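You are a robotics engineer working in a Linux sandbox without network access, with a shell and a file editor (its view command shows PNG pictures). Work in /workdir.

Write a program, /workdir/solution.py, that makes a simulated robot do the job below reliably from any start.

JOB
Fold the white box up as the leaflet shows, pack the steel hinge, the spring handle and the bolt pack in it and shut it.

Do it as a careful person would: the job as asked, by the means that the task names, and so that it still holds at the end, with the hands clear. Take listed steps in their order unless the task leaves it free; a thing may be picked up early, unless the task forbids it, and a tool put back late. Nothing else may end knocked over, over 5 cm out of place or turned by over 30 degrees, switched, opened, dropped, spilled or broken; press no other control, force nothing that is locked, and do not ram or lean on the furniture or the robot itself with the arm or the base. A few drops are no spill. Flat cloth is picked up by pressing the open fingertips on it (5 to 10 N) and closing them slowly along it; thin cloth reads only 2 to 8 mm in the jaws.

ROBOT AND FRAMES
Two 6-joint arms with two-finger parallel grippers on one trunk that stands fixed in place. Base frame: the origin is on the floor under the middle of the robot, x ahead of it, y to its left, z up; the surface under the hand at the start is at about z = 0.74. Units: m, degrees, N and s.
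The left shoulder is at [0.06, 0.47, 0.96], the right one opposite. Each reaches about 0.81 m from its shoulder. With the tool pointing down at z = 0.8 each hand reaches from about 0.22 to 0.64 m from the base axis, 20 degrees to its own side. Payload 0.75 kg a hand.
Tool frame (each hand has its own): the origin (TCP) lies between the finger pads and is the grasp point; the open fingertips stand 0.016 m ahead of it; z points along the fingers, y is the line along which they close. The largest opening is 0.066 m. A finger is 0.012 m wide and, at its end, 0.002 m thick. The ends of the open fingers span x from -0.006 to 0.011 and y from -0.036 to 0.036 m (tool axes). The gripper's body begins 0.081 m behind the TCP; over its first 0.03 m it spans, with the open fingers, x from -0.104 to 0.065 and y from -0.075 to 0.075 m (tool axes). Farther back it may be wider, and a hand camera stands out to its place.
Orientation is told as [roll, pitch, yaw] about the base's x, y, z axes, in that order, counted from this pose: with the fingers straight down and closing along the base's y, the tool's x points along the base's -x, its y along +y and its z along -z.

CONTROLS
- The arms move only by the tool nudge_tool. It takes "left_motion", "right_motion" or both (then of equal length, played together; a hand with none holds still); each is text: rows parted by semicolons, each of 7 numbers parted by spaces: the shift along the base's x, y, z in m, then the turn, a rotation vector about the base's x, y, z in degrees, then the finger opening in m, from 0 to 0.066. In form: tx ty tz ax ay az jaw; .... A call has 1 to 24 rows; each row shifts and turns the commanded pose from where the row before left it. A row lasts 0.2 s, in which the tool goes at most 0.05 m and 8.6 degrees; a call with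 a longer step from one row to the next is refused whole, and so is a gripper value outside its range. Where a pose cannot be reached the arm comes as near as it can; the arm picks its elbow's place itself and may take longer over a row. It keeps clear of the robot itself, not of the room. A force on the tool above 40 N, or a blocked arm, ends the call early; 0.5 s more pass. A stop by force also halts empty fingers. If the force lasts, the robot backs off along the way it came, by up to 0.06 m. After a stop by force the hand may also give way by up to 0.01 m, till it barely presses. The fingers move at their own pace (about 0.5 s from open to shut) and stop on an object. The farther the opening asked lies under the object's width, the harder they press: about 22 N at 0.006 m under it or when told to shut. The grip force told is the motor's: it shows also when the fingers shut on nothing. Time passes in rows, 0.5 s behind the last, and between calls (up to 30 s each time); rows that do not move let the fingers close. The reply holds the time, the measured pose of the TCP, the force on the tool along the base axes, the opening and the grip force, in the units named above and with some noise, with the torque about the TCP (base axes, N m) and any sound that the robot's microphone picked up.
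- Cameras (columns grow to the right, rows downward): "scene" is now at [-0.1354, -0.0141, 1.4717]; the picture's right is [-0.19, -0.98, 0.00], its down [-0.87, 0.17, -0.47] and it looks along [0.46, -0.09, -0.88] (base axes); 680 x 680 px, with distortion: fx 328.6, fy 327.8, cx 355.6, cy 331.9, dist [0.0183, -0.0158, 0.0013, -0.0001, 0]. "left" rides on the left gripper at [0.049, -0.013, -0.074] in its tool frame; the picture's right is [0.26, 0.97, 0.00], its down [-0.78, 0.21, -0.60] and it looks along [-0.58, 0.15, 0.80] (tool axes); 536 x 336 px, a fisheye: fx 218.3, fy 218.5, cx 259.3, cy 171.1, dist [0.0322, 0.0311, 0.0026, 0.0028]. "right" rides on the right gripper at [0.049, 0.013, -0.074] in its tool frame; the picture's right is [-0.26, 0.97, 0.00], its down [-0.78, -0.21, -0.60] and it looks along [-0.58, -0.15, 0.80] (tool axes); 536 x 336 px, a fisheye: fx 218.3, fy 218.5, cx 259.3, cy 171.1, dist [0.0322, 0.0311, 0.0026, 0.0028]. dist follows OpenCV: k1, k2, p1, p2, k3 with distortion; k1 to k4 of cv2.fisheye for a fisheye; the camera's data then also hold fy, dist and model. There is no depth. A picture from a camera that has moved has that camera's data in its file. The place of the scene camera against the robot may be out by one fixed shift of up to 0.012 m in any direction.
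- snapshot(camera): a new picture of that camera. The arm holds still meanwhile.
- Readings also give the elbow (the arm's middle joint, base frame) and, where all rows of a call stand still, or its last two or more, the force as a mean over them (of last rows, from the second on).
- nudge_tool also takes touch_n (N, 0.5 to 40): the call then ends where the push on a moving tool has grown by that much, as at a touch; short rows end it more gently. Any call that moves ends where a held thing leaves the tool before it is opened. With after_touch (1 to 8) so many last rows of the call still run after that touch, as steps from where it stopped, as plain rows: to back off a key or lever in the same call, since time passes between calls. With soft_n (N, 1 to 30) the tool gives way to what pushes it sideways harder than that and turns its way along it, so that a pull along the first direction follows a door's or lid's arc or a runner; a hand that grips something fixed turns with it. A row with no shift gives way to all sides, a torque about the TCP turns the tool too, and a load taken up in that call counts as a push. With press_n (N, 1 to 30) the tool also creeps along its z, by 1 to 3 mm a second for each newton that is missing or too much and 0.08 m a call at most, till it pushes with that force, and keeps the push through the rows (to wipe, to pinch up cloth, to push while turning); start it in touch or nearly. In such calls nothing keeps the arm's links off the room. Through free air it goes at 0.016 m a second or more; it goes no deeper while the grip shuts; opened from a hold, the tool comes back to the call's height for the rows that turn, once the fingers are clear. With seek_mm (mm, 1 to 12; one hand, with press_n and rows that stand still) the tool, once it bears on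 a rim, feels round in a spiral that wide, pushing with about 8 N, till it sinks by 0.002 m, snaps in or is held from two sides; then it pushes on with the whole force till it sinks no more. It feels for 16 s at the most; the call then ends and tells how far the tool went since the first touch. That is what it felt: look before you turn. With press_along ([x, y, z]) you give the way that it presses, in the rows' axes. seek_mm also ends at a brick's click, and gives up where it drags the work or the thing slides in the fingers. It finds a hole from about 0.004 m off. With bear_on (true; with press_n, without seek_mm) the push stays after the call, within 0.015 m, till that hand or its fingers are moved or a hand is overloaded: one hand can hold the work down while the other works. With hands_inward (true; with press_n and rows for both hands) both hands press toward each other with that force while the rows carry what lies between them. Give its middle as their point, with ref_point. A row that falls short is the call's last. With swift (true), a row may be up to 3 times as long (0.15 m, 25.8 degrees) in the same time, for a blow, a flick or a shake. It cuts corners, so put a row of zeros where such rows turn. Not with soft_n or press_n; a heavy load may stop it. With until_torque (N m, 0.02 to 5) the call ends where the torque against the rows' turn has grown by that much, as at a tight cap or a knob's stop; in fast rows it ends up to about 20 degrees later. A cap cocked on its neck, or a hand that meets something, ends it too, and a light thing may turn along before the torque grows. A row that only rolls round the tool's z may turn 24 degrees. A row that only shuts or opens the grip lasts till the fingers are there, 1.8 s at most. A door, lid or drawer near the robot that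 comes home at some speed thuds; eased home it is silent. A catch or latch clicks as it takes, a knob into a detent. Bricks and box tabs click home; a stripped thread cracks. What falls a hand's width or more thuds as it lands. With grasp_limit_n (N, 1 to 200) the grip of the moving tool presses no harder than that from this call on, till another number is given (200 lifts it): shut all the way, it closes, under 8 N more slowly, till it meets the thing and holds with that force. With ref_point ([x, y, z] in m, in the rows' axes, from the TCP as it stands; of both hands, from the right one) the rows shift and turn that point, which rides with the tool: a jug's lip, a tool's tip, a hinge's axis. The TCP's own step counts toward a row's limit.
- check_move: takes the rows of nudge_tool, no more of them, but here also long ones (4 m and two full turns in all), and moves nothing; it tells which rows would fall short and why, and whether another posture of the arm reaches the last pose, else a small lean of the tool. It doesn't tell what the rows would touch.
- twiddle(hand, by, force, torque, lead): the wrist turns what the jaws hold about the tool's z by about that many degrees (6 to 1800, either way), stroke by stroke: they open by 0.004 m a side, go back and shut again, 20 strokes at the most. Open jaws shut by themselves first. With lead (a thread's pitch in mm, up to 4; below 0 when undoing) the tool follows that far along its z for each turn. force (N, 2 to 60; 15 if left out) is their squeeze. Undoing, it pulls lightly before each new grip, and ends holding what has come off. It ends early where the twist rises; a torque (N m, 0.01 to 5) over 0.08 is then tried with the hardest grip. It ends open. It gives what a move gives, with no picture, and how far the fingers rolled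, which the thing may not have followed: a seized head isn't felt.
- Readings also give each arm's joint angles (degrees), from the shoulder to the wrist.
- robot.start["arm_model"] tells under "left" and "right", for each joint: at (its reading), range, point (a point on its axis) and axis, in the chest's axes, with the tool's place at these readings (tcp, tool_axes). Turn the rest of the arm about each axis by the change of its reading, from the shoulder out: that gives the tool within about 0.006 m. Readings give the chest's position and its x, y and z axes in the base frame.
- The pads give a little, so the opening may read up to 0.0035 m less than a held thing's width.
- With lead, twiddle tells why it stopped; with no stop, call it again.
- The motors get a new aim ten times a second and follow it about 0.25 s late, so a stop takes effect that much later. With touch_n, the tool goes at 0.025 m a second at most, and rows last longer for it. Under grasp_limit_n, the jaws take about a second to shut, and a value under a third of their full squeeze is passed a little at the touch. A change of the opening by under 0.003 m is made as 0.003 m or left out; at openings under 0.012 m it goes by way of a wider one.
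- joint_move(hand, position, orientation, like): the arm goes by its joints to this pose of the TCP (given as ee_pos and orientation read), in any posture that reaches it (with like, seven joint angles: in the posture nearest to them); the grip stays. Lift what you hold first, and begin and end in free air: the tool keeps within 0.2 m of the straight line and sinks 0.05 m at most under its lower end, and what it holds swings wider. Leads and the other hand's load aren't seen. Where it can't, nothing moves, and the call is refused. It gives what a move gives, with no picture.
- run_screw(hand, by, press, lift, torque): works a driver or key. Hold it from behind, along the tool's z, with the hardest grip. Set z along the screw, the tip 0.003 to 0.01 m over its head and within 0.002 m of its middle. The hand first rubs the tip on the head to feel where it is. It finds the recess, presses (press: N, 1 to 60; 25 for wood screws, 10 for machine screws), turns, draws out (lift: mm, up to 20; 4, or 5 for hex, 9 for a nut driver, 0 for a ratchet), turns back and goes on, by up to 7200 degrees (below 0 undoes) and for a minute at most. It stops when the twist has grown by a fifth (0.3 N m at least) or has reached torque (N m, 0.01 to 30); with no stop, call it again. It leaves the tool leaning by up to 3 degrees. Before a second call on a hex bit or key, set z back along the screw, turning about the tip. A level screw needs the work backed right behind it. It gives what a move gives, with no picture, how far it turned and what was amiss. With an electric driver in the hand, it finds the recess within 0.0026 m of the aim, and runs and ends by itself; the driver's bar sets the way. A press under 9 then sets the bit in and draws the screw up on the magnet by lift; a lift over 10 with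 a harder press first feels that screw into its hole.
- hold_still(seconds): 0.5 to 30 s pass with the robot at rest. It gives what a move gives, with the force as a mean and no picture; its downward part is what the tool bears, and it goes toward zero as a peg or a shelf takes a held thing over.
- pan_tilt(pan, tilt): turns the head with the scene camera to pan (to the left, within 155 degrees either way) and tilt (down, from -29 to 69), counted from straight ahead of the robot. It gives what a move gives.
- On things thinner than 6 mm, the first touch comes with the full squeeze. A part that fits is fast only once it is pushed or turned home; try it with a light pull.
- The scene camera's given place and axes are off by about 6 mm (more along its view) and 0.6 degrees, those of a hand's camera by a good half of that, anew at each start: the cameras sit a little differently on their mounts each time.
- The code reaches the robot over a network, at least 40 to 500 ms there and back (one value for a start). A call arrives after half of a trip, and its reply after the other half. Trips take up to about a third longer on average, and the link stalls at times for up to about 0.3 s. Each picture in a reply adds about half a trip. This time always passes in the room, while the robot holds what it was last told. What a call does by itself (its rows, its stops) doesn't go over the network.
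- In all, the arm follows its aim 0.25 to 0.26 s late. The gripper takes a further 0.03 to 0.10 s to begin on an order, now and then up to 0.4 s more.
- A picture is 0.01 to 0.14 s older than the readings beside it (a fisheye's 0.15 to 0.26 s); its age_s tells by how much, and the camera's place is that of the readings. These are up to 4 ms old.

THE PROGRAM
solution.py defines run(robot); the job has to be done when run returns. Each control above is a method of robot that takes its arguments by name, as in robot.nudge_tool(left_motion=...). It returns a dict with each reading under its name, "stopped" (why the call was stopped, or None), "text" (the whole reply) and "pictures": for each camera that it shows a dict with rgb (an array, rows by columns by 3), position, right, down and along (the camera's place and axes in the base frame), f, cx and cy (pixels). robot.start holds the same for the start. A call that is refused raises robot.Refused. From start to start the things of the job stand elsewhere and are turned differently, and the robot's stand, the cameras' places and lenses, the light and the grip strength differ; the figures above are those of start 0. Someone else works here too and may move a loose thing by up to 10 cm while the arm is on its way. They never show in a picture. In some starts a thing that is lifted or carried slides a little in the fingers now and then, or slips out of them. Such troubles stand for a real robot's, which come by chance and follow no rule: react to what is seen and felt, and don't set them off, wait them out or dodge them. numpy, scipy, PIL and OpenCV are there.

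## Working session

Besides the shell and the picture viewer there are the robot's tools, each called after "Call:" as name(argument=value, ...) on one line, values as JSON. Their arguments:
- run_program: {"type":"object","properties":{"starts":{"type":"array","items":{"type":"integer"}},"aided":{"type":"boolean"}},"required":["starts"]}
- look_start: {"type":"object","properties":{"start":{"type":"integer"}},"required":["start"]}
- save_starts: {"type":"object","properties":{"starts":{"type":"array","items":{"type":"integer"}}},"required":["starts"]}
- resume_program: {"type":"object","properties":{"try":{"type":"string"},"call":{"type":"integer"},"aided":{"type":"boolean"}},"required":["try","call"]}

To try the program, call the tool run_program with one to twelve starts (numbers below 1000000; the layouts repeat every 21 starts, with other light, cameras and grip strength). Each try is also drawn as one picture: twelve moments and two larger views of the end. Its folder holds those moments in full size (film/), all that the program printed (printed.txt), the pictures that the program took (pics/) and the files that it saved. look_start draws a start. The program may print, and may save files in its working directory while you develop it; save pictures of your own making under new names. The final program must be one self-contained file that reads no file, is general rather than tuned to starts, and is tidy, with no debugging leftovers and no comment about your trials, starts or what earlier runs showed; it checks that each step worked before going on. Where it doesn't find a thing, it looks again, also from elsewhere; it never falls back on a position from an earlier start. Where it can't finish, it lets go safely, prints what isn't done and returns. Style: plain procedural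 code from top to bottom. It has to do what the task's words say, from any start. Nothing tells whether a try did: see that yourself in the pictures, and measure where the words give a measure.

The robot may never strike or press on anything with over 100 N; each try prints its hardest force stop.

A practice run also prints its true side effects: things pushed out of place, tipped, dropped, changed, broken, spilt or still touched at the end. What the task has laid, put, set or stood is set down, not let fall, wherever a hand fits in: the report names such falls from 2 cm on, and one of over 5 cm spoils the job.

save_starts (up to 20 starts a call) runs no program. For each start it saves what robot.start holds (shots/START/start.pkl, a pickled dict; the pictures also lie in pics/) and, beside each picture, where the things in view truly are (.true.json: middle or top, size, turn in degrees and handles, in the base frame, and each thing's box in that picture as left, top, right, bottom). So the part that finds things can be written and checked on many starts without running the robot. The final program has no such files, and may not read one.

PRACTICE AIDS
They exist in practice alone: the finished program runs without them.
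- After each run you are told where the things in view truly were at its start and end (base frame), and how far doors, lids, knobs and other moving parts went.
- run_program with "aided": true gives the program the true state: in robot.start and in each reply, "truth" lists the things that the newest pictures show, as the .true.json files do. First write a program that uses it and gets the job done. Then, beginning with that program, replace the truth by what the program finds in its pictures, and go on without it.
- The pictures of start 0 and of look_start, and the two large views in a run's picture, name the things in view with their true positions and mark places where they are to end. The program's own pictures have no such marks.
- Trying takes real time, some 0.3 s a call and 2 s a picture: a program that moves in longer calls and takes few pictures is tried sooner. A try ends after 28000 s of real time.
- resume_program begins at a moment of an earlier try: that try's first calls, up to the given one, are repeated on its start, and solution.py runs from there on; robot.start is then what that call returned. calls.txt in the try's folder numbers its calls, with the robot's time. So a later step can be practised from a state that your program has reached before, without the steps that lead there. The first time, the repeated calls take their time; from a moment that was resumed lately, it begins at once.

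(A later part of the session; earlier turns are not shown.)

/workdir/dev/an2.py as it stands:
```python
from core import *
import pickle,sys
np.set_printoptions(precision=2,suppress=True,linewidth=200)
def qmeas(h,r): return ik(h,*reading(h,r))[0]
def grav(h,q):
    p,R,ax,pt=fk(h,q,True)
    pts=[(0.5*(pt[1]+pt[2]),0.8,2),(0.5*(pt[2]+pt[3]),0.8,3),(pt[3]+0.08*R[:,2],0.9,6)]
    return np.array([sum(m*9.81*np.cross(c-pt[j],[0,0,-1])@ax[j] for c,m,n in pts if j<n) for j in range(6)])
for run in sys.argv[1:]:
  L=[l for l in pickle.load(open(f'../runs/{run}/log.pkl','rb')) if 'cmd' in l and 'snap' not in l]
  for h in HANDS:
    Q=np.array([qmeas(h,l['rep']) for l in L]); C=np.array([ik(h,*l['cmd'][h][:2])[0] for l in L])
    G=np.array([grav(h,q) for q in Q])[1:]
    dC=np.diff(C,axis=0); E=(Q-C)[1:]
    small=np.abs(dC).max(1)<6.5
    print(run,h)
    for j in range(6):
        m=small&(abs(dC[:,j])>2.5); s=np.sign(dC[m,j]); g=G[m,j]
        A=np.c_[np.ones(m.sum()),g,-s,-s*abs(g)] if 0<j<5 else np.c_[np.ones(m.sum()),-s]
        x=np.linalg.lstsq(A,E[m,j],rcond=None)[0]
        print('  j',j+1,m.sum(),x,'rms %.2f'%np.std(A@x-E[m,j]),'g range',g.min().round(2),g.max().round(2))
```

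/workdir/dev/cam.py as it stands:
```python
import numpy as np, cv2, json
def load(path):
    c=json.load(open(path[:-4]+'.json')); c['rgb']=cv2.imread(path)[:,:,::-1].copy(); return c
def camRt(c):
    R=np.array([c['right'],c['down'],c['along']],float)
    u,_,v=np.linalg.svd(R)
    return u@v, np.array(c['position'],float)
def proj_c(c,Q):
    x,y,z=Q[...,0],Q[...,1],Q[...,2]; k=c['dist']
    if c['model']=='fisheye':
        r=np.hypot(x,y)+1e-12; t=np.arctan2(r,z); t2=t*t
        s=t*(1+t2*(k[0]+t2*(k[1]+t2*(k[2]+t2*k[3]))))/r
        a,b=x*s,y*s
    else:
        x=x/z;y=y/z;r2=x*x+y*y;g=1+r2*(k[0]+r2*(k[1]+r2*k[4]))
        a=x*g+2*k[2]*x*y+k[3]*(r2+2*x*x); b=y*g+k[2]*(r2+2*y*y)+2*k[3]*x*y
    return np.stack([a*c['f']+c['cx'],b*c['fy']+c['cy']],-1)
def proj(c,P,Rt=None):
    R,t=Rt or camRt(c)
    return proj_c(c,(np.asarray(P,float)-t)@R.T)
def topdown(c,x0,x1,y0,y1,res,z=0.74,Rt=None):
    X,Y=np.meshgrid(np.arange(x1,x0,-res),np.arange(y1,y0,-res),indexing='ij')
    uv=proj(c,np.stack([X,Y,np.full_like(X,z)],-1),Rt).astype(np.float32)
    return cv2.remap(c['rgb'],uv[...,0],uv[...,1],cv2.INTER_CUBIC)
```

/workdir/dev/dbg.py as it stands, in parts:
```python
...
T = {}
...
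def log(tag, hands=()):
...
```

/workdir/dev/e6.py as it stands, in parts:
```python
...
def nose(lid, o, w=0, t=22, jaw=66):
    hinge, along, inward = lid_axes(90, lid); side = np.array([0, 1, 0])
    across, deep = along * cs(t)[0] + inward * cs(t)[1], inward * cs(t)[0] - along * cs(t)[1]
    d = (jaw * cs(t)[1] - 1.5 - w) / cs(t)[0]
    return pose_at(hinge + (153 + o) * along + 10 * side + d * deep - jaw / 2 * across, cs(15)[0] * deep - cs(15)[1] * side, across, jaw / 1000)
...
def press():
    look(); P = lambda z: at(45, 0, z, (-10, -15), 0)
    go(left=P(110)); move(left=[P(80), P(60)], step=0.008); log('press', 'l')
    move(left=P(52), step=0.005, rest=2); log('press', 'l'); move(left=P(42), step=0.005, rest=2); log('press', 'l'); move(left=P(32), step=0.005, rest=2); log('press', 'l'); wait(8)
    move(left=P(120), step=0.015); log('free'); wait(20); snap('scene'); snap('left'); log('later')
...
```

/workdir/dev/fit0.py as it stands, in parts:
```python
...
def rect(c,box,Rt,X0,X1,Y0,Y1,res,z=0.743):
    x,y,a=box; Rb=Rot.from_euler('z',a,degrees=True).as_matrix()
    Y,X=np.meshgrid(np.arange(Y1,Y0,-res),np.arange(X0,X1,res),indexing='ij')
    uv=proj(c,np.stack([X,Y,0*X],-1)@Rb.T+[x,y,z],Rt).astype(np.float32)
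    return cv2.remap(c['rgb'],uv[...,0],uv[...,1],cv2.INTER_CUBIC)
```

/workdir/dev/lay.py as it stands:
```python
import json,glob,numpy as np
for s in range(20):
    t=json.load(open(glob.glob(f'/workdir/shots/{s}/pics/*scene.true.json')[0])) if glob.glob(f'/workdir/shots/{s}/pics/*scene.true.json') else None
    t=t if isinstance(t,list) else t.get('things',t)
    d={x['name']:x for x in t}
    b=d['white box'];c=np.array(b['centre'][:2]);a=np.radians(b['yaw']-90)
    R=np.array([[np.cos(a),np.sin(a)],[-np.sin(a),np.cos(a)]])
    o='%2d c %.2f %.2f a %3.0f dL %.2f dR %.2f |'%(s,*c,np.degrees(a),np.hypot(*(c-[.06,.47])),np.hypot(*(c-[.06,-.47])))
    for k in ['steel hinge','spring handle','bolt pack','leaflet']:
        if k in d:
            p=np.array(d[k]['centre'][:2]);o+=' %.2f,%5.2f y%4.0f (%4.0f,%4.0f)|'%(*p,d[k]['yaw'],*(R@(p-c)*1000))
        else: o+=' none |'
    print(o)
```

View /workdir/dev/m.png

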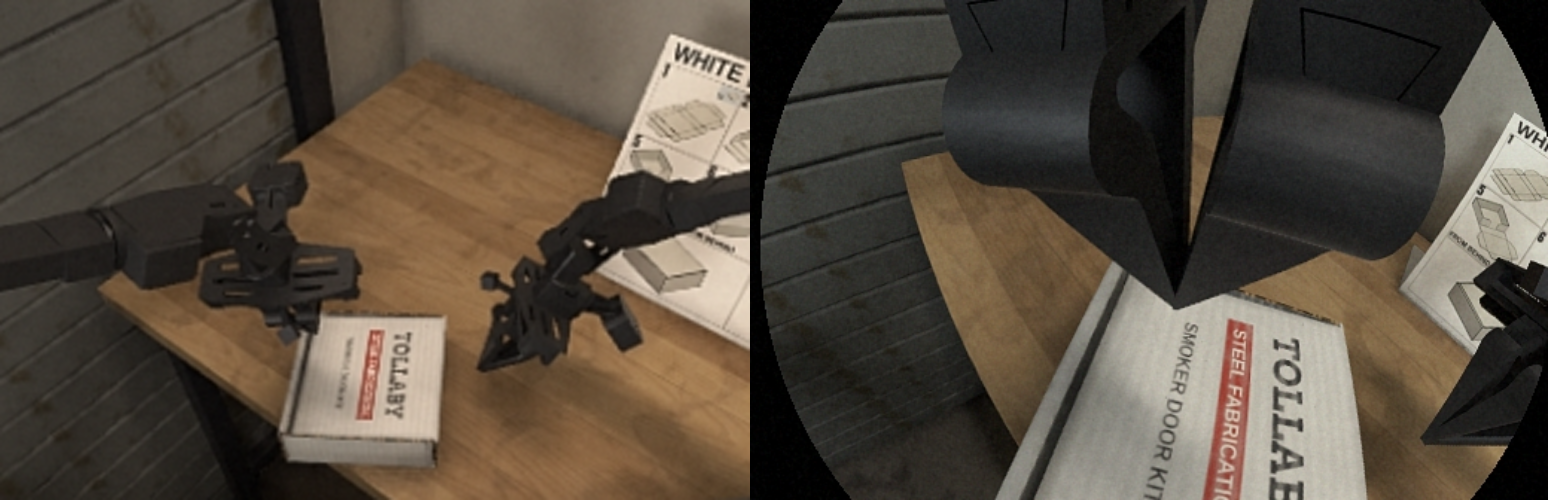

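```bash
cd /workdir
cp dev/e6.py dev/e6_full.py; cd dev; cat an3.py an4.py; python3 an4.py 2>&1 | tail -30; ls ../runs/009*; python3 lay.py
```

```text
from core import *
import pickle,sys,glob
from scipy.optimize import least_squares
np.set_printoptions(precision=2,suppress=True,linewidth=200)
exec(open('an2.py').read().split('for run')[0])
D=[]
for run in ['009_start5','009_start18']:
  L=[l for l in pickle.load(open(f'../runs/{run}/log.pkl','rb')) if 'cmd' in l and 'snap' not in l]
  for h in HANDS:
    Q=np.array([qmeas(h,l['rep']) for l in L]); C=np.array([ik(h,*l['cmd'][h][:2])[0] for l in L])
    G=np.array([grav(h,q) for q in Q])[1:]; dC=np.diff(C,axis=0); E=(Q-C)[1:]; small=np.abs(dC).max(1)<6.5
    D.append((E[small],G[small],dC[small]))
    print(run,h,'mean e',E[small&(np.abs(dC).max(1)>1)].mean(0))
E,G,dC=[np.vstack(x) for x in zip(*D)]
for j in range(6):
    for sg in (1,-1):
        m=(dC[:,j]*sg>2.5); g=G[m,j]
        x=np.polyfit(g,E[m,j],1) if 0<j<5 else [0,0]
        print('j',j+1,sg,m.sum(),'mean %.2f sd %.2f'%(E[m,j].mean(),E[m,j].std()),'slope',np.round(x,2),'g %.2f'%g.mean())
# camera error
import fit0,cam
half=np.array([(191.5,0),(191.5,31),(194.5,33),(194.5,62),(191.5,64),(191.5,82),(141.5,84.5),(134.5,86.5),(136.8,89),(136.8,128),(118,138),(78.3,138),(78.3,139.5),(-78.3,139.5),(-78.3,138),(-118,138),(-136.8,128),(-136.8,89.5),(-140,83),(-146,100),(-165,116),(-190,127),(-264,127),(-283,83),(-287.5,80),(-331.5,68),(-331.5,0)])/1000
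for run in ['009_start5','009_start18']:
  L=pickle.load(open(f'../runs/{run}/log.pkl','rb')); T=L[0]['truth']
  a=np.array(T['left side']['centre'])-T['right side']['centre']; b=np.array(T['inner wall']['centre'])-T['lid']['centre'] if 'inner wall' in T else np.array(T['front wall']['centre'])-T['lid']['centre']
  box=(*T['white box']['centre'][:2],np.degrees(np.arctan2(b[1],b[0])))
  for l in L:
    if l.get('snap') in HANDS:
        h=l['snap'];c=l['pic']; (R,t),q,n,m=fit0.fit(c,box,half)
        p,Rt=reading(h,l['rep']); R0,t0=cam.camRt(c); dR=R.T@R0
        tipe=dR@(p+TIP*Rt[:,2]-t0)+t-(p+TIP*Rt[:,2])
        print(run[4:],h[0],qmeas(h,l['rep']).round(0),'rot(tool)',(Rt.T@Rot.from_matrix(dR).as_rotvec(degrees=True)).round(1),'tip',(tipe*1000).round(0),n,round(m,2))
from core import *
import pickle,sys,fit0,cam
from scipy.optimize import least_squares
np.set_printoptions(precision=2,suppress=True,linewidth=200)
exec(open('an2.py').read().split('for run')[0])
for run in ['009_start5','009_start18']:
  L=pickle.load(open(f'../runs/{run}/log.pkl','rb')); T=L[0]['truth']
  b=np.array(T['inner wall']['centre'])-T['lid']['centre'] if 'inner wall' in T else np.array(T['front wall']['centre'])-T['lid']['centre']
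  box=(*T['white box']['centre'][:2],np.degrees(np.arctan2(b[1],b[0])))
  for h in HANDS:
    D=[]
    for l in L:
        if l.get('snap')==h:
            c=l['pic']; fit0.fit(c,box,zt=0.7425); q=qmeas(h,l['rep']); p,R=fk(h,q); R0,t0=cam.camRt(c)
            D.append((c,q,grav(h,q),R0@R,R.T@(t0-p),*fit0.fit.last))
    print(run,h,'mount',D[0][4]*1000)
    def res(x,mask,sep=False):
        x=x*mask; out=[]
        for c,q,g,Rm,tm,P,tg,n in D:
            p,R=fk(h,q+x[:6]+x[12:18]*g+x[18:24]*np.tanh(g/0.05))
            Rc=Rot.from_rotvec(np.radians(x[6:9])).as_matrix()@Rm@R.T; t=p+R@(tm+x[9:12]/1000)
            out.append(((cam.proj(c,P+x[24:27]/1000,(Rc,t))-tg)*n).sum(1))
        if sep: return np.array([np.median(abs(o)) for o in out])
        return np.r_[np.concatenate(out),x/np.r_[[3]*6,[.4]*3,[2]*3,[1,.1,.3,3,3,1],[1]*6,[1]*3]*3]
    for name,idx in [('off+mount',range(12)),('+flex',range(18)),('+lash',range(24)),('+base',range(27))]:
        mask=np.zeros(27);mask[list(idx)]=1
        r=least_squares(res,np.zeros(27),args=(mask,),loss='soft_l1',f_scale=0.5,max_nfev=25); x=r.x*mask
        print('  ',name,'med %.2f'%np.median(abs(r.fun)),'off',x[:6],'mount',x[6:12],'flex',x[13:17],'lash',x[21:23],x[24:] if name=='+base' else '')
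    print('     per pic',res(x,mask,True))
Traceback (most recent call last):
  File "/workdir/dev/an4.py", line 14, in <module>
    c=l['pic']; fit0.fit(c,box,zt=0.7425); q=qmeas(h,l['rep']); p,R=fk(h,q); R0,t0=cam.camRt(c)
                                             ~~~~~^^^^^^^^^^^^
  File "<string>", line 4, in qmeas
NameError: name 'reading' is not defined
../runs/009_start18:
calls.txt
film
film.png
log.pkl
pics
printed.txt
solution.py

../runs/009_start5:
calls.txt
film
film.png
log.pkl
pics
printed.txt
solution.py
 0 c 0.38 -0.18 a  39 dL 0.73 dR 0.43 | 0.47, 0.04 y-128 ( 203, 116)| 0.57, 0.01 y-145 ( 268,  25)| 0.63,-0.09 y-159 ( 253, -83)| 0.54,-0.49 y-141 ( -73,-341)|
 1 c 0.39 -0.22 a  42 dL 0.77 dR 0.42 | 0.42, 0.06 y-133 ( 206, 193)| 0.55,-0.00 y-154 ( 266,  54)| 0.64,-0.12 y -98 ( 245, -94)| none |
 2 c 0.26 -0.17 a  47 dL 0.67 dR 0.36 | 0.46, 0.07 y-119 ( 310,  21)| 0.53, 0.03 y-145 ( 333, -54)| 0.52,-0.08 y-112 ( 245,-128)| 0.51,-0.52 y-139 ( -81,-419)|
 3 c 0.34 -0.29 a  44 dL 0.81 dR 0.33 | 0.48, 0.04 y-159 ( 328, 144)| 0.52,-0.04 y-131 ( 303,  56)| 0.64,-0.12 y-121 ( 335, -87)| 0.58,-0.45 y-141 (  67,-282)|
 4 c 0.33 -0.27 a  20 dL 0.79 dR 0.34 | 0.51, 0.08 y-147 ( 283, 272)| 0.38, 0.02 y-164 ( 144, 252)| 0.50,-0.06 y-135 ( 234, 143)| 0.48,-0.54 y-131 (  49,-300)|
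 5 c 0.40 -0.15 a  46 dL 0.70 dR 0.47 | 0.55, 0.13 y-122 ( 302,  82)| 0.58, 0.01 y-151 ( 244, -23)| 0.63,-0.17 y-111 ( 142,-186)| 0.50,-0.49 y-136 (-177,-318)|
 6 c 0.35 -0.12 a  37 dL 0.66 dR 0.45 | 0.46, 0.10 y-140 ( 216, 118)| 0.56, 0.05 y-167 ( 266,  20)| 0.60,-0.18 y-115 ( 161,-189)| none |
 7 c 0.35 -0.20 a  61 dL 0.73 dR 0.40 | 0.47, 0.04 y-139 ( 271,  15)| 0.56, 0.02 y-135 ( 290, -71)| 0.61,-0.07 y-155 ( 236,-158)| none |
 8 c 0.34 -0.28 a  13 dL 0.80 dR 0.34 | 0.52, 0.08 y-129 ( 254, 303)| 0.56,-0.02 y-148 ( 269, 199)| 0.61,-0.11 y-102 ( 300,  97)| 0.61,-0.40 y-128 ( 241,-181)|
 9 c 0.31 -0.26 a  12 dL 0.78 dR 0.33 | 0.38, 0.02 y-171 ( 124, 260)| 0.53, 0.02 y-106 ( 269, 236)| 0.59,-0.18 y-148 ( 288,  19)| 0.51,-0.55 y-132 ( 135,-318)|
10 c 0.35 -0.21 a  55 dL 0.74 dR 0.39 | 0.36, 0.01 y-115 ( 185, 119)| 0.48, 0.04 y-123 ( 281,  38)| 0.59,-0.06 y-158 ( 259,-103)| 0.64,-0.42 y-134 (  -9,-357)|
11 c 0.40 -0.24 a  37 dL 0.79 dR 0.41 | 0.48, 0.03 y-133 ( 228, 173)| 0.57, 0.02 y-152 ( 292, 105)| 0.63,-0.07 y-112 ( 286,   1)| 0.61,-0.45 y-142 (  41,-288)|
12 c 0.30 -0.25 a  36 dL 0.76 dR 0.32 | 0.48, 0.04 y-138 ( 318, 118)| 0.56, 0.01 y-126 ( 371,  55)| 0.59,-0.10 y-150 ( 330, -53)| 0.55,-0.49 y-137 (  66,-347)|
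13 c 0.31 -0.18 a  56 dL 0.70 dR 0.38 | 0.47, 0.10 y-127 ( 325,  20)| 0.54,-0.04 y-137 ( 246,-116)| 0.58,-0.18 y-117 ( 155,-226)| 0.60,-0.41 y-136 ( -25,-378)|
14 c 0.32 -0.22 a  28 dL 0.74 dR 0.36 | 0.47, 0.09 y-160 ( 282, 201)| 0.52, 0.01 y-154 ( 290, 107)| 0.60,-0.17 y-167 ( 268, -89)| 0.53,-0.53 y-138 (  37,-371)|
15 c 0.36 -0.19 a  81 dL 0.73 dR 0.41 | 0.48, 0.03 y-109 ( 236, -75)| 0.55,-0.00 y-130 ( 213,-155)| 0.62,-0.16 y-126 (  72,-248)| 0.51,-0.55 y-130 (-329,-200)|
16 c 0.36 -0.17 a  61 dL 0.71 dR 0.42 | 0.52, 0.12 y-107 ( 331,   6)| 0.59, 0.06 y-119 ( 318, -87)| 0.60,-0.20 y-149 (  93,-221)| none |
17 c 0.40 -0.26 a  18 dL 0.80 dR 0.40 | 0.46, 0.04 y-127 ( 150, 269)| 0.56, 0.00 y-116 ( 234, 202)| 0.62,-0.11 y-130 ( 260,  69)| 0.60,-0.47 y-141 ( 128,-261)|
18 c 0.36 -0.15 a  45 dL 0.69 dR 0.44 | 0.44, 0.08 y-148 ( 222, 107)| 0.59, 0.11 y-171 ( 344,  26)| 0.65,-0.12 y-166 ( 220,-182)| none |
19 c 0.41 -0.23 a  34 dL 0.78 dR 0.43 | 0.40, 0.06 y-146 ( 152, 241)| 0.50,-0.02 y-120 ( 195, 123)| 0.59,-0.04 y -92 ( 252,  58)| none |
```

```bash
cd /workdir/dev; python3 - <<'E'
from cam import *
import glob
ims=[]
for s in range(20):
    c=load(glob.glob(f'/workdir/shots/{s}/pics/*scene.png')[0])
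    im=c['rgb'][90:380,220:620,::-1].copy()
    cv2.putText(im,str(s),(5,18),0,0.6,(0,255,255),1); ims.append(im)
cv2.imwrite('m.png',np.vstack([np.hstack(ims[i:i+4]) for i in range(0,20,4)]))
E
```

```text
(no output)
```

View /workdir/dev/m.png

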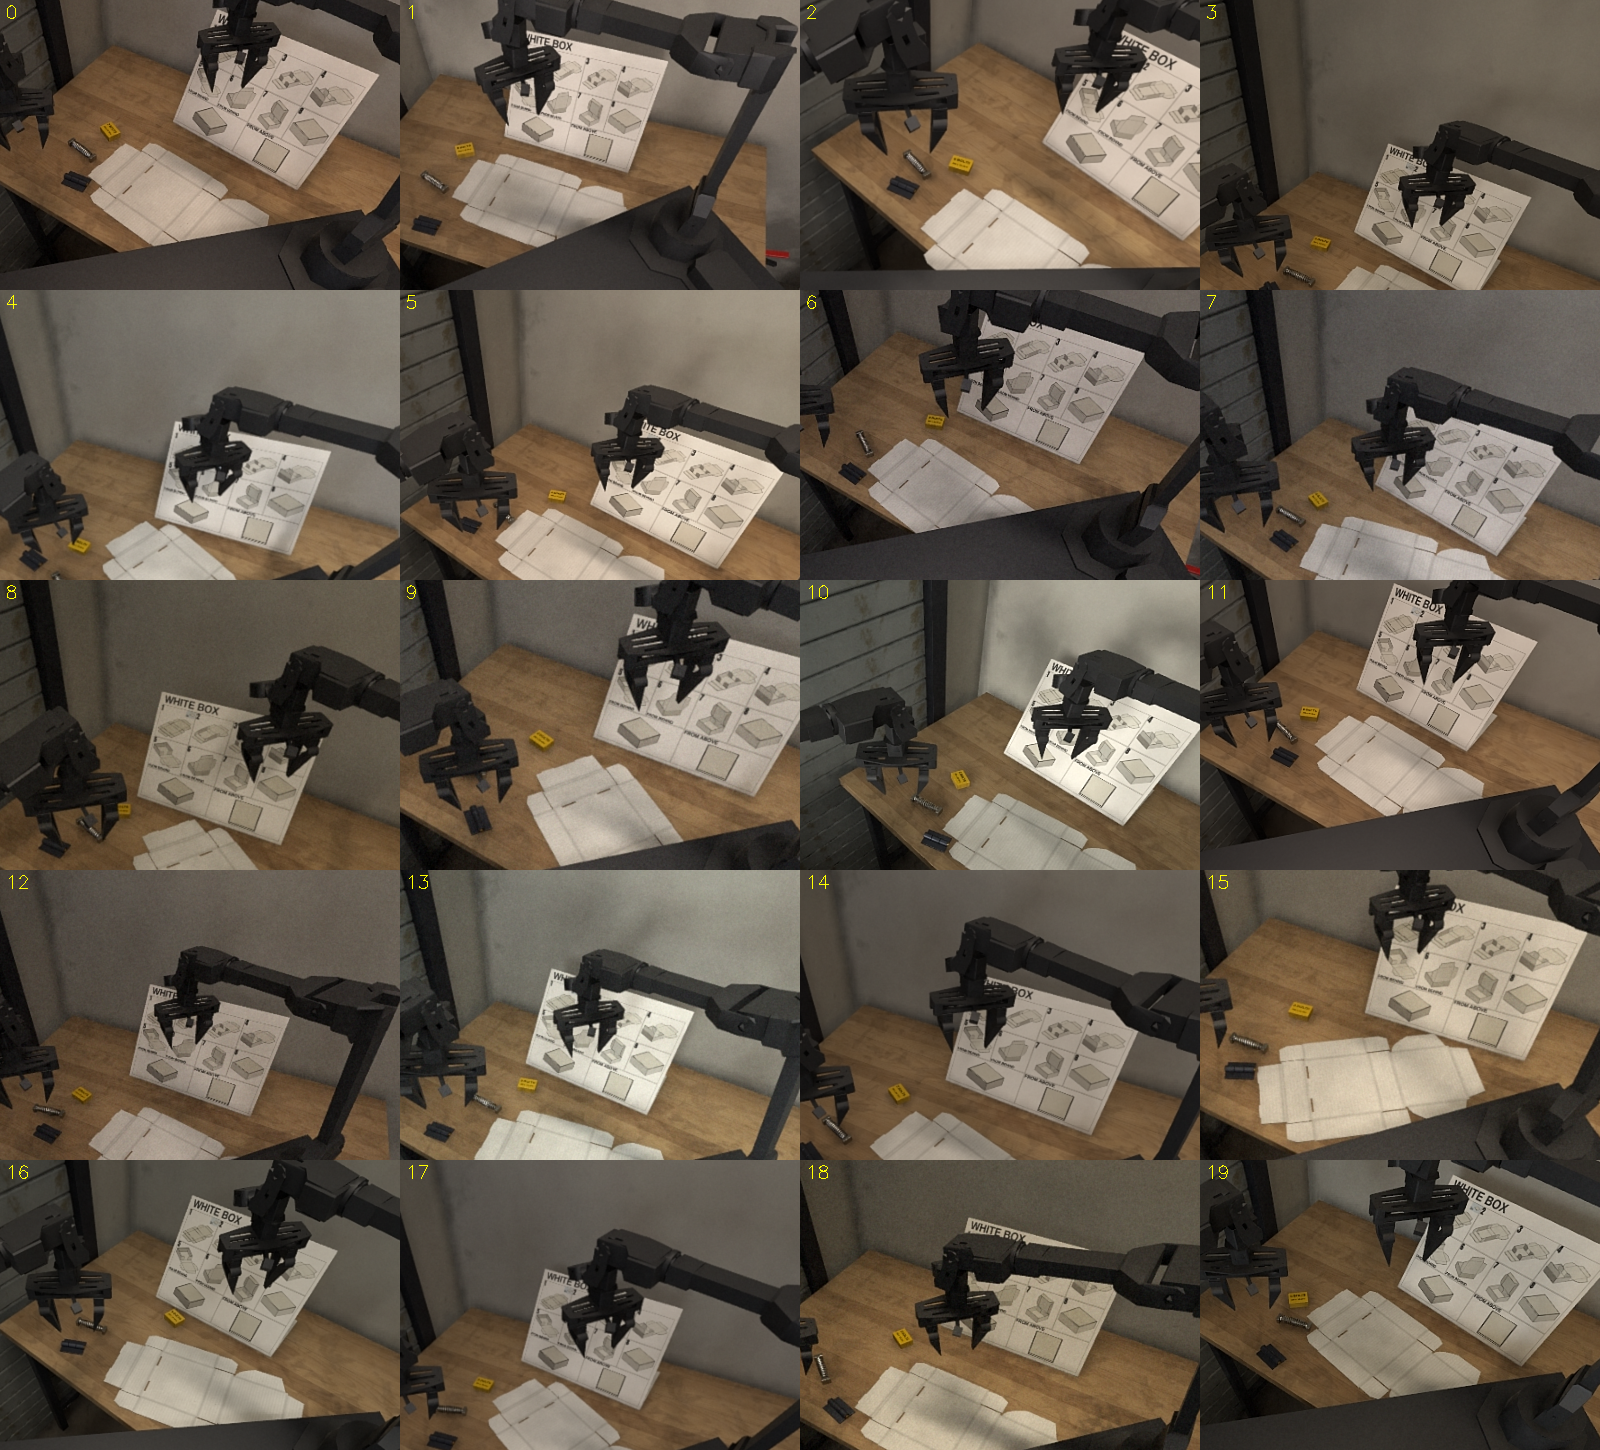

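```bash
cd /workdir/dev; cat an2.py | head -12; sed -i 's/^np.set_printoptions(precision=2/def reading(h,rep): return np.array(rep[h+"_ee_pos"],float), Rot.from_euler("xyz",rep[h+"_orientation"],degrees=True).as_matrix()@R_DOWN\nnp.set_printoptions(precision=2/' an4.py; time python3 an4.py 2>&1 | tail -30; cat ../shots/0/pics/*left.json; python3 -c "
import pickle;d=pickle.load(open('/workdir/shots/0/start.pkl','rb'));print({k:(v if k not in('pictures','text','arm_model') else '') for k,v in d.items()}); print({k:(v if k!='rgb' else v.shape) for k,v in d['pictures']['left'].items()})"
```

```text
from core import *
import pickle,sys
np.set_printoptions(precision=2,suppress=True,linewidth=200)
def qmeas(h,r): return ik(h,*reading(h,r))[0]
def grav(h,q):
    p,R,ax,pt=fk(h,q,True)
    pts=[(0.5*(pt[1]+pt[2]),0.8,2),(0.5*(pt[2]+pt[3]),0.8,3),(pt[3]+0.08*R[:,2],0.9,6)]
    return np.array([sum(m*9.81*np.cross(c-pt[j],[0,0,-1])@ax[j] for c,m,n in pts if j<n) for j in range(6)])
for run in sys.argv[1:]:
  L=[l for l in pickle.load(open(f'../runs/{run}/log.pkl','rb')) if 'cmd' in l and 'snap' not in l]
  for h in HANDS:
    Q=np.array([qmeas(h,l['rep']) for l in L]); C=np.array([ik(h,*l['cmd'][h][:2])[0] for l in L])
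009_start5 left mount [ 47.55 -13.05 -73.71]
   off+mount med 0.92 off [-0.5   0.11 -0.25  0.51  1.72 -0.79] mount [-0.38 -0.36 -0.03 -0.62  8.38  4.  ] flex [ 0.  0. -0. -0.] lash [-0.  0.] 
   +flex med 0.80 off [-0.46  0.88 -0.99  0.39  1.41 -0.76] mount [-0.32 -0.42 -0.06  0.06  7.34  3.17] flex [-0.06  0.11 -0.01  2.49] lash [0. 0.] 
   +lash med 0.76 off [-0.49  1.46 -1.99  0.34  1.99 -0.75] mount [-0.24 -0.36 -0.06  0.15  7.27  2.37] flex [-0.11  0.35 -2.51  2.77] lash [ 0.38 -0.61] 
   +base med 0.69 off [-0.11 -0.56 -0.91  0.48  2.12 -0.53] mount [-0.18 -0.42 -0.04 -0.2   7.12  4.34] flex [-0.01  0.47 -2.43  2.48] lash [ 0.49 -0.74] [-7.54  1.42  0.47]
     per pic [0.91 0.92 0.93 0.39 0.46 0.54 1.4  0.88 0.33 0.86 0.54 1.12 0.46 0.58]
009_start5 right mount [ 47.36  12.17 -74.2 ]
   off+mount med 0.67 off [-1.05  0.69 -0.82  2.19  1.36 -2.05] mount [-0.09 -0.01  0.   -0.64 -0.63 -5.57] flex [-0.  0.  0.  0.] lash [0. 0.] 
   +flex med 0.59 off [-1.08  0.28 -1.78  2.21  1.63 -2.12] mount [-0.05  0.05  0.03 -0.61 -0.39 -2.36] flex [-0.    0.31  0.85  1.85] lash [-0.  0.] 
   +lash med 0.57 off [-1.07  0.56 -1.58  2.22  1.61 -2.11] mount [-0.01 -0.   -0.01 -0.33 -0.71 -2.59] flex [-0.03  0.24  0.16  3.03] lash [ 0.14 -0.23] 
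   +base med 0.57 off [-1.06  0.51 -1.54  2.22  1.64 -2.11] mount [-0.   -0.   -0.01 -0.32 -0.72 -2.97] flex [-0.03  0.23  0.06  2.92] lash [ 0.14 -0.22] [0.04 0.07 0.68]
     per pic [0.74 0.6  0.26 1.08 0.5  0.46 0.94 0.53 0.59 0.55 0.89 0.31 0.54 0.61]
009_start18 left mount [ 48.12 -12.07 -74.  ]
   off+mount med 0.49 off [ 1.01  0.17 -0.2  -3.62  0.3  -0.83] mount [ 0.01 -0.04 -0.2  -2.68 -1.72  1.17] flex [0. 0. 0. 0.] lash [0. 0.] 
   +flex med 0.40 off [ 1.03  0.69 -0.47 -3.64  0.17 -0.76] mount [ 0.06 -0.03 -0.25 -2.48 -1.94  1.06] flex [-0.05  0.05  0.03  0.66] lash [-0. -0.] 
   +lash med 0.39 off [ 1.03  0.63 -0.36 -3.66  4.62 -0.77] mount [ 0.08 -0.04 -0.23 -2.49 -1.94  1.02] flex [-0.05  0.03  0.13  0.92] lash [-0.04 -4.53] 
   +base med 0.33 off [ 0.95 -0.13  0.19 -3.62  0.46 -0.89] mount [ 0.08 -0.06 -0.2  -2.06 -1.91 -0.11] flex [-0.    0.06  0.18  0.34] lash [-0.01 -0.31] [-1.08  3.82  0.05]
     per pic [0.28 0.4  0.39 0.43 0.42 0.3  0.27 0.34 0.53 0.36 0.29 0.24 0.22 0.24]
009_start18 right mount [ 49.82  12.48 -74.47]
   off+mount med 0.48 off [-0.18  0.04 -0.02 -0.15  0.55  1.76] mount [-0.25 -0.05 -0.12 -7.47 -0.78  7.14] flex [-0.  0.  0.  0.] lash [0. 0.] 
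   +flex med 0.43 off [-0.1   0.78 -0.07 -0.28  0.54  1.85] mount [-0.12 -0.07 -0.18 -6.92 -0.86  5.68] flex [-0.06 -0.04 -0.96 -0.23] lash [0. 0.] 
   +lash med 0.38 off [-0.14  0.57 -0.11 -0.2   0.49  1.8 ] mount [-0.19 -0.07 -0.12 -7.24 -1.08  5.6 ] flex [-0.04 -0.01 -1.66 -1.56] lash [0.13 0.23] 
   +base med 0.37 off [ 0.19 -0.03  0.3  -0.11  0.45  2.01] mount [-0.22 -0.12 -0.18 -7.18 -1.19  6.28] flex [ 0.   -0.02 -1.03 -0.91] lash [0.09 0.17] [-3.31  0.91  0.25]
     per pic [0.91 0.37 0.8  0.49 0.46 0.33 0.33 0.73 0.3  0.4  0.36 0.25 0.14 0.45]
{"position": [0.3539, 0.0979, 1.0416], "right": [-0.2509, 0.9678, 0.0159], "down": [0.7844, 0.1937, 0.5893], "along": [0.5673, 0.1604, -0.8078], "f": 218.3, "cx": 259.3, "cy": 171.1, "fy": 218.5, "dist": [0.0322, 0.0311, 0.0026, 0.0028], "model": "fisheye", "age_s": 0.212}{'stopped': None, 'text': '', 'clock': 0.0, 'left_ee_pos': [0.4007, 0.1119, 0.9675], 'left_orientation': [0.7, 0.7, -0.3], 'left_contact_force': [0.2, 0.5, 0.4], 'left_moment': [-0.02, -0.01, -0.02], 'left_opening': 0.066, 'left_grasp_force': 0.0, 'left_joint angles': [46.4, 29.4, 0.0, 65.4, 0.0, 86.3, 46.1], 'left_elbow': [0.1971, 0.3261, 1.192], 'right_ee_pos': [0.4398, -0.327, 1.0157], 'right_orientation': [-0.2, 0.8, 0.2], 'right_contact_force': [0.8, -0.6, 1.1], 'right_moment': [-0.01, 0.02, -0.01], 'right_opening': 0.066, 'right_grasp_force': 0.0, 'right_joint angles': [20.6, 9.9, 0.0, 85.8, 0.1, 85.1, 20.3], 'right_elbow': [0.163, -0.431, 1.2448], 'chest position': [0.0001, -0.0001, 0.9601], 'chest axes': [[1.0, 0.0, 0.0], [0.0, 1.0, 0.0], [0.0, 0.0, 1.0]], 'head pan, tilt': [-11.1, 61.8], 'pictures': '', 'arm_model': ''}
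{'position': array([0.3539, 0.0979, 1.0416]), 'right': array([-0.2509,  0.9678,  0.0159]), 'down': array([0.7844, 0.1937, 0.5893]), 'along': array([ 0.5673,  0.1604, -0.8078]), 'f': 218.3, 'cx': 259.3, 'cy': 171.1, 'fy': 218.5, 'dist': array([0.0322, 0.0311, 0.0026, 0.0028]), 'model': 'fisheye', 'age_s': 0.212, 'rgb': (336, 536, 3)}
real	0m13.449s
user	0m23.736s
sys	0m0.196s
```

```bash
cd /workdir; for r in 028 029 030 031 032 035 036 050; do echo $r $(ls runs/${r}_start5/pics | grep png | tr '\n' ' '); done; python3 - <<'E'
import cv2,glob,numpy as np
fs=[]
for r in ['031','035','036','038','050']:
    fs+=sorted(glob.glob(f'/workdir/runs/{r}_start5/pics/*scene.png'))[-3:]
ims=[]
for f in fs:
    a=cv2.resize(cv2.imread(f)[255:415,250:450],None,fx=2,fy=2,interpolation=cv2.INTER_CUBIC); cv2.putText(a,f[14:17]+f[-14:-10],(5,18),0,0.6,(0,255,255),1); ims.append(a)
while len(ims)%4: ims.append(ims[0]*0)
cv2.imwrite('/workdir/dev/m.png',np.vstack([np.hstack(ims[i:i+4]) for i in range(0,len(ims),4)]))
E
```

```text
028 014_scene.png 020_right.png 105_scene.png 114_scene.png 119_scene.png 120_right.png
029 107_scene.png 108_scene.png 123_scene.png 124_right.png
030 108_scene.png 109_scene.png 128_scene.png 129_right.png
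031 015_scene.png 016_scene.png 022_right.png 115_scene.png 134_scene.png 135_right.png
032 127_scene.png 142_scene.png 143_right.png
035 143_scene.png 156_scene.png 157_left.png
036 159_left.png 160_scene.png 174_scene.png 203_scene.png
050 247_scene.png 248_scene.png 255_scene.png 268_scene.png
```

View /workdir/dev/m.png

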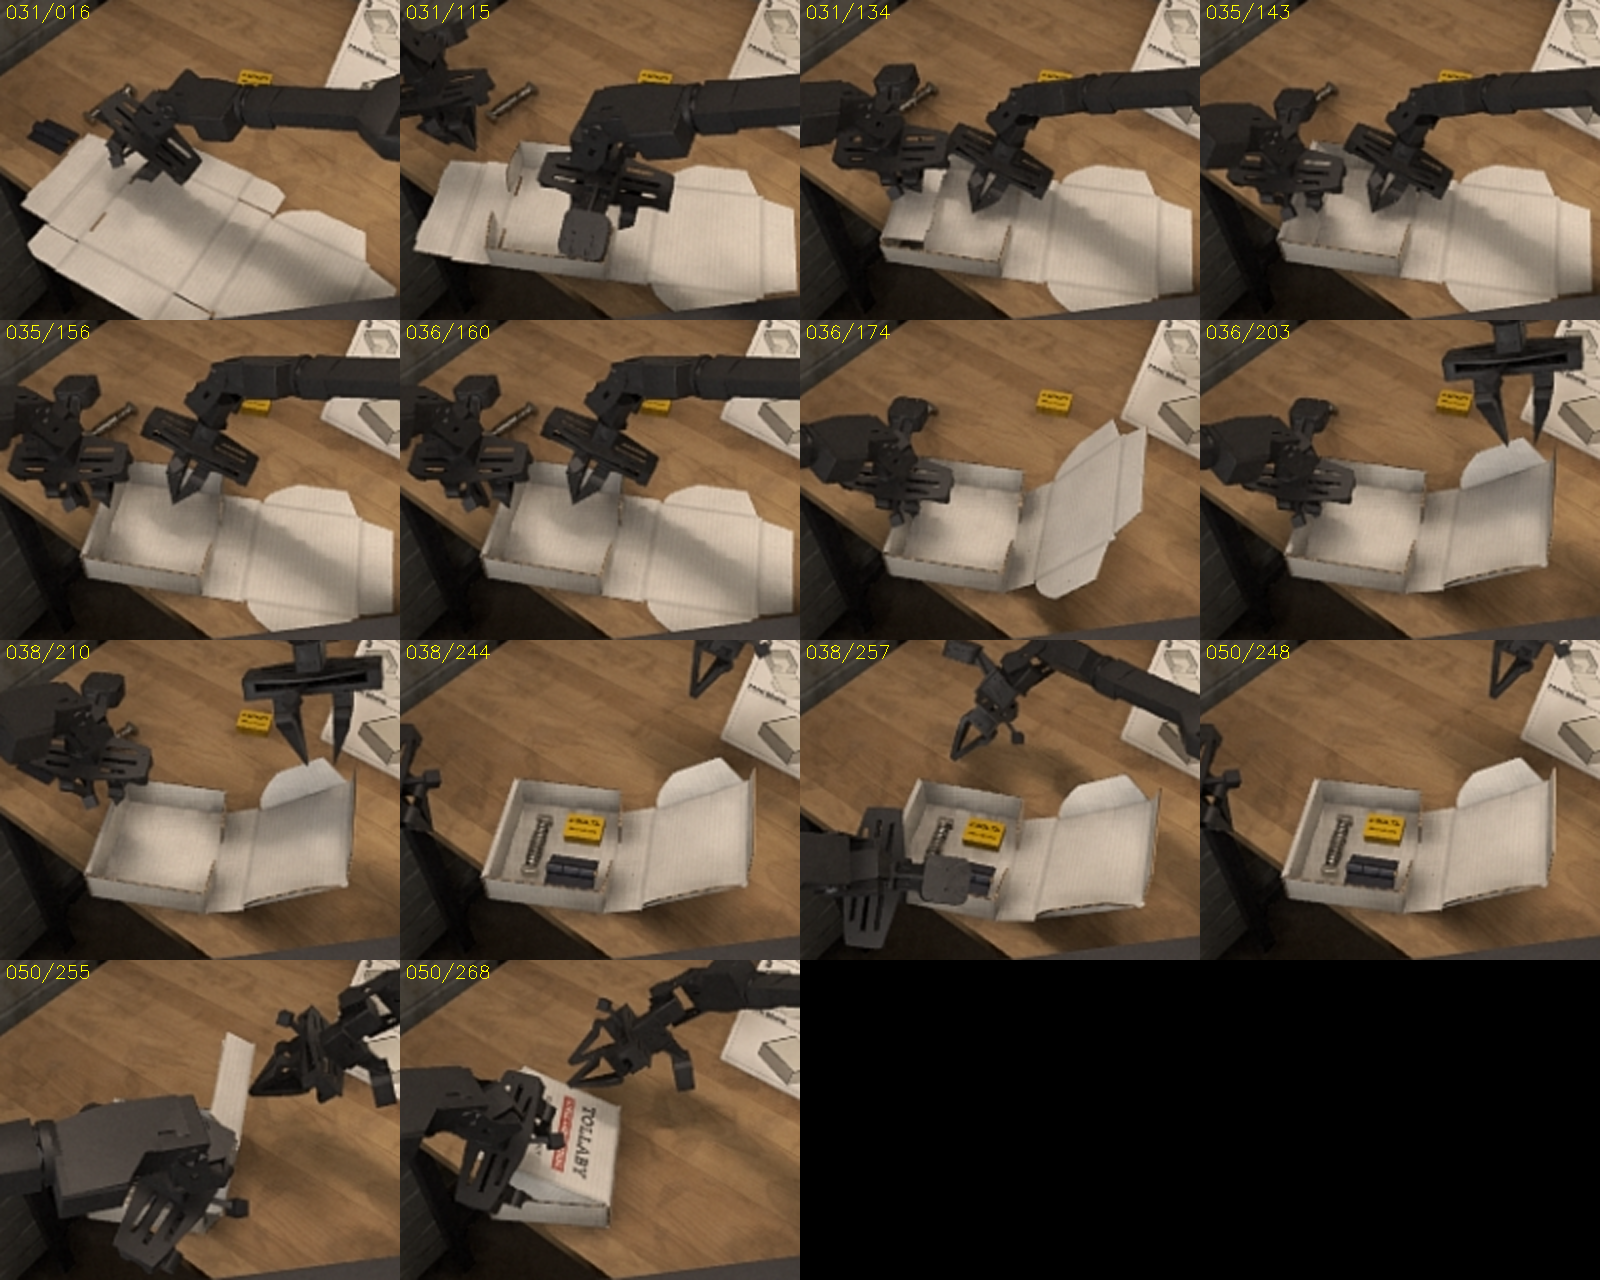

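```bash
cd /workdir/dev; python3 - <<'E'
import json,glob,numpy as np
A={}
for s in range(20):
  for f in glob.glob(f'/workdir/shots/{s}/pics/*.true.json'):
    t={x['name']:x for x in json.load(open(f))['things']}
    if 'white box' not in t: continue
    b=t['white box'];a=np.radians(b['yaw']-90);R=np.array([[np.cos(a),np.sin(a)],[-np.sin(a),np.cos(a)]])
    for k,x in t.items():
        A.setdefault(k,[]).append([*(R@(np.array(x.get('centre',x.get('top'))[:2])-b['centre'][:2])*1000),*(np.array(x.get('size',[0,0,0]),float)*1000)])
for k,v in A.items():
    try: print(k,len(v),np.round(np.median(v,0),1),np.round(np.std(v,0),1))
    except Exception as e: print(k,v[0])
print(json.dumps(t.get('white box lid') or list(t.values())[0]))
E
python3 - <<'E'
import sys; sys.path.insert(0,'/workdir/dev')
from core import *
import pickle,fit0,cam
L=pickle.load(open('/workdir/runs/009_start18/log.pkl','rb')); T=L[0]['truth']
box=(*T['white box']['centre'][:2],T['white box']['yaw']-90)
ims=[]
for l in L:
    if l.get('snap')=='right':
        Rt,q,n,m=fit0.fit(l['pic'],box,zt=0.743); ims.append(fit0.rect(l['pic'],box,Rt,-.35,.21,-.15,.15,.0004).astype(float))
im=np.median(ims,0); im=np.clip(im*220/np.percentile(im,95),0,255).astype(np.uint8)[:,:,::-1].copy()
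for sg in (1,-1):
    for x,y in fit0.half*[1,sg]: cv2.circle(im,(int((x+.35)/.0004),int((.15-y)/.0004)),2,(0,0,255),-1)
cv2.imwrite('/workdir/dev/m.png',im)
E
```

```text
white box 60 [  0.   0. 173. 163.   3.] [0. 0. 0. 0. 0.]
steel hinge 60 [244.6 118.6  70.   50.   18. ] [ 62.4 101.7   0.    0.    0. ]
white box inside 60 [ -1.9  -0.  146.  126. ] [0.4 0.4 0.  0. ]
spring handle 60 [268.8  46.2 100.   24.   24. ] [ 51.  112.6   0.    0.    0. ]
bolt pack 60 [248.9 -91.5  55.   40.   20. ] [ 70.4 112.    0.    0.    0. ]
white box right front ear 60 [107.9 112.6   0.    0.    0. ] [0.6 0.7 0.  0.  0. ]
leaflet 42 [  39.2 -318.   420.   193.   265. ] [135.9  64.    0.    0.    0. ]
white box left side 60 [  -0.4 -113.2    0.     0.     0. ] [0.7 0.5 0.  0.  0. ]
white box left back ear 60 [-107.7 -112.9    0.     0.     0. ] [0.6 0.7 0.  0.  0. ]
white box inner wall 51 [167.5  -0.6   0.    0.    0. ] [0.4 0.8 0.  0.  0. ]
white box left front ear 48 [ 107.3 -113.4    0.     0.     0. ] [0.6 0.5 0.  0.  0. ]
white box wall top 51 [137.9  -0.4   0.    0.    0. ] [0.4 0.6 0.  0.  0. ]
white box back wall 60 [-108.3   -0.     0.     0.     0. ] [0.3 0.8 0.  0.  0. ]
white box right side 54 [  0.2 113.2   0.    0.    0. ] [0.6 0.4 0.  0.  0. ]
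white box left lid wing 33 [-214.6 -102.7    0.     0.     0. ] [0.5 1.2 0.  0.  0. ]
white box front wall 60 [108.2  -0.2   0.    0.    0. ] [0.3 0.7 0.  0.  0. ]
white box right back ear 42 [-107.3  113.4    0.     0.     0. ] [0.7 0.7 0.  0.  0. ]
white box lid 33 [-211.4    0.3    0.     0.     0. ] [0.4 1.2 0.  0.  0. ]
white box lid flap 3 [-309.6   -1.4    0.     0.     0. ] [0. 0. 0. 0. 0.]
white box right lid wing 3 [-214.7  103.8    0.     0.     0. ] [0. 0. 0. 0. 0.]
{"name": "white box lid", "centre": [0.232, -0.344, 0.741], "moves": "turns", "axis": [-0.55, 0.83, 0.0], "pivot": [0.296, -0.302, 0.741], "now": 0.0, "shut_open": [90.0, 0.0], "box": [6, -69, 76, 28]}
```

View /workdir/dev/m.png

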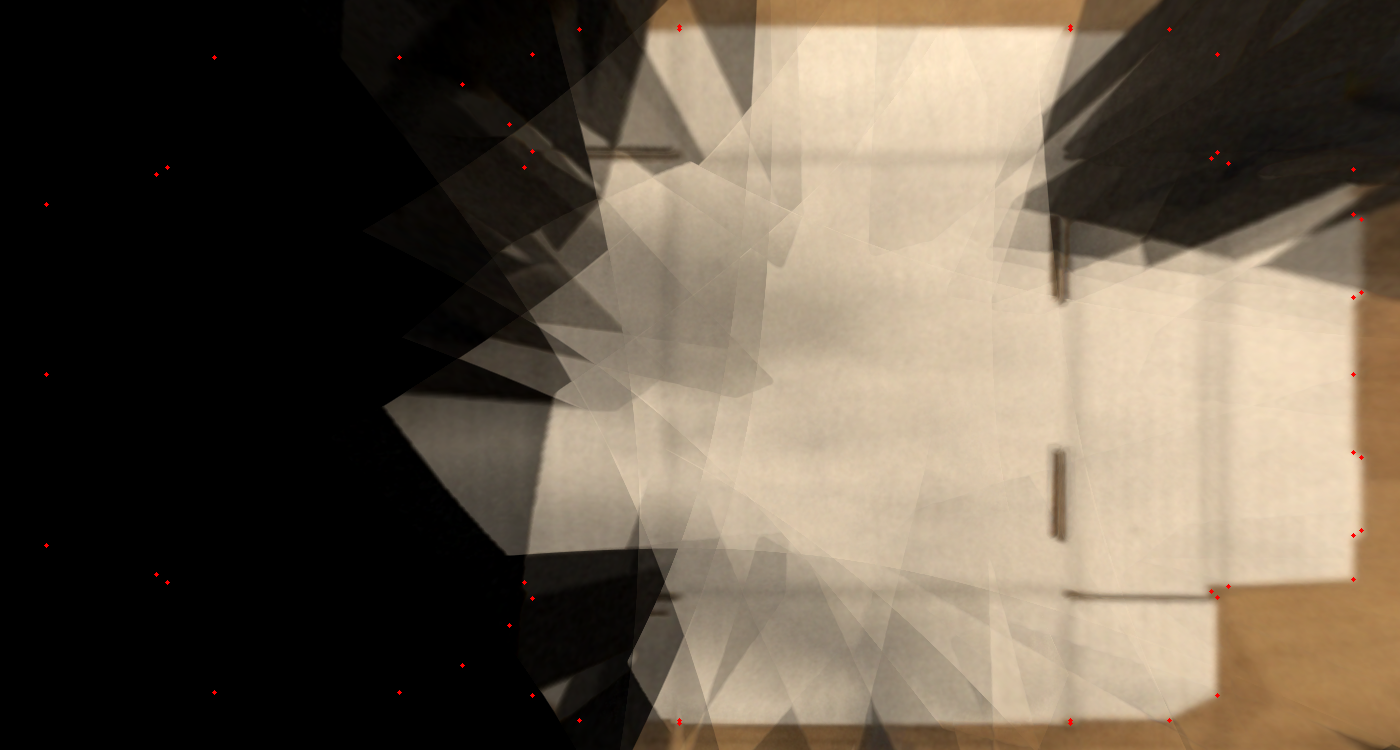

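```bash
cd /workdir/dev; python3 - <<'E'
from cam import *
import glob
rows=[]
for k in ('steel hinge','spring handle','bolt pack'):
    ims=[]
    for s in range(20):
        for cn in ('left','right'):
            f=glob.glob(f'/workdir/shots/{s}/pics/*{cn}.png')[0]; c=load(f)
            t={x['name']:x for x in json.load(open(f[:-4]+'.true.json'))['things']}
            if k not in t: continue
            p=np.array(t[k]['centre']); u,v=proj(c,p); d=np.linalg.norm(p-c['position'])
            if 50<u<486 and 50<v<286:
                im=c['rgb'][int(v)-50:int(v)+50,int(u)-50:int(u)+50,::-1]
                ims.append((d+(1 if np.median(im)<40 else 0),cv2.resize(np.clip(255*(im/255.)**0.7,0,255).astype(np.uint8),None,fx=2.6,fy=2.6,interpolation=cv2.INTER_CUBIC)))
    ims.sort(key=lambda x:x[0]); rows.append(np.hstack([i[1] for i in ims[:6]]+[np.zeros((260,260,3),np.uint8)]*max(0,6-len(ims))))
cv2.imwrite('m.png',np.vstack(rows))
E
```

```text
(no output)
```

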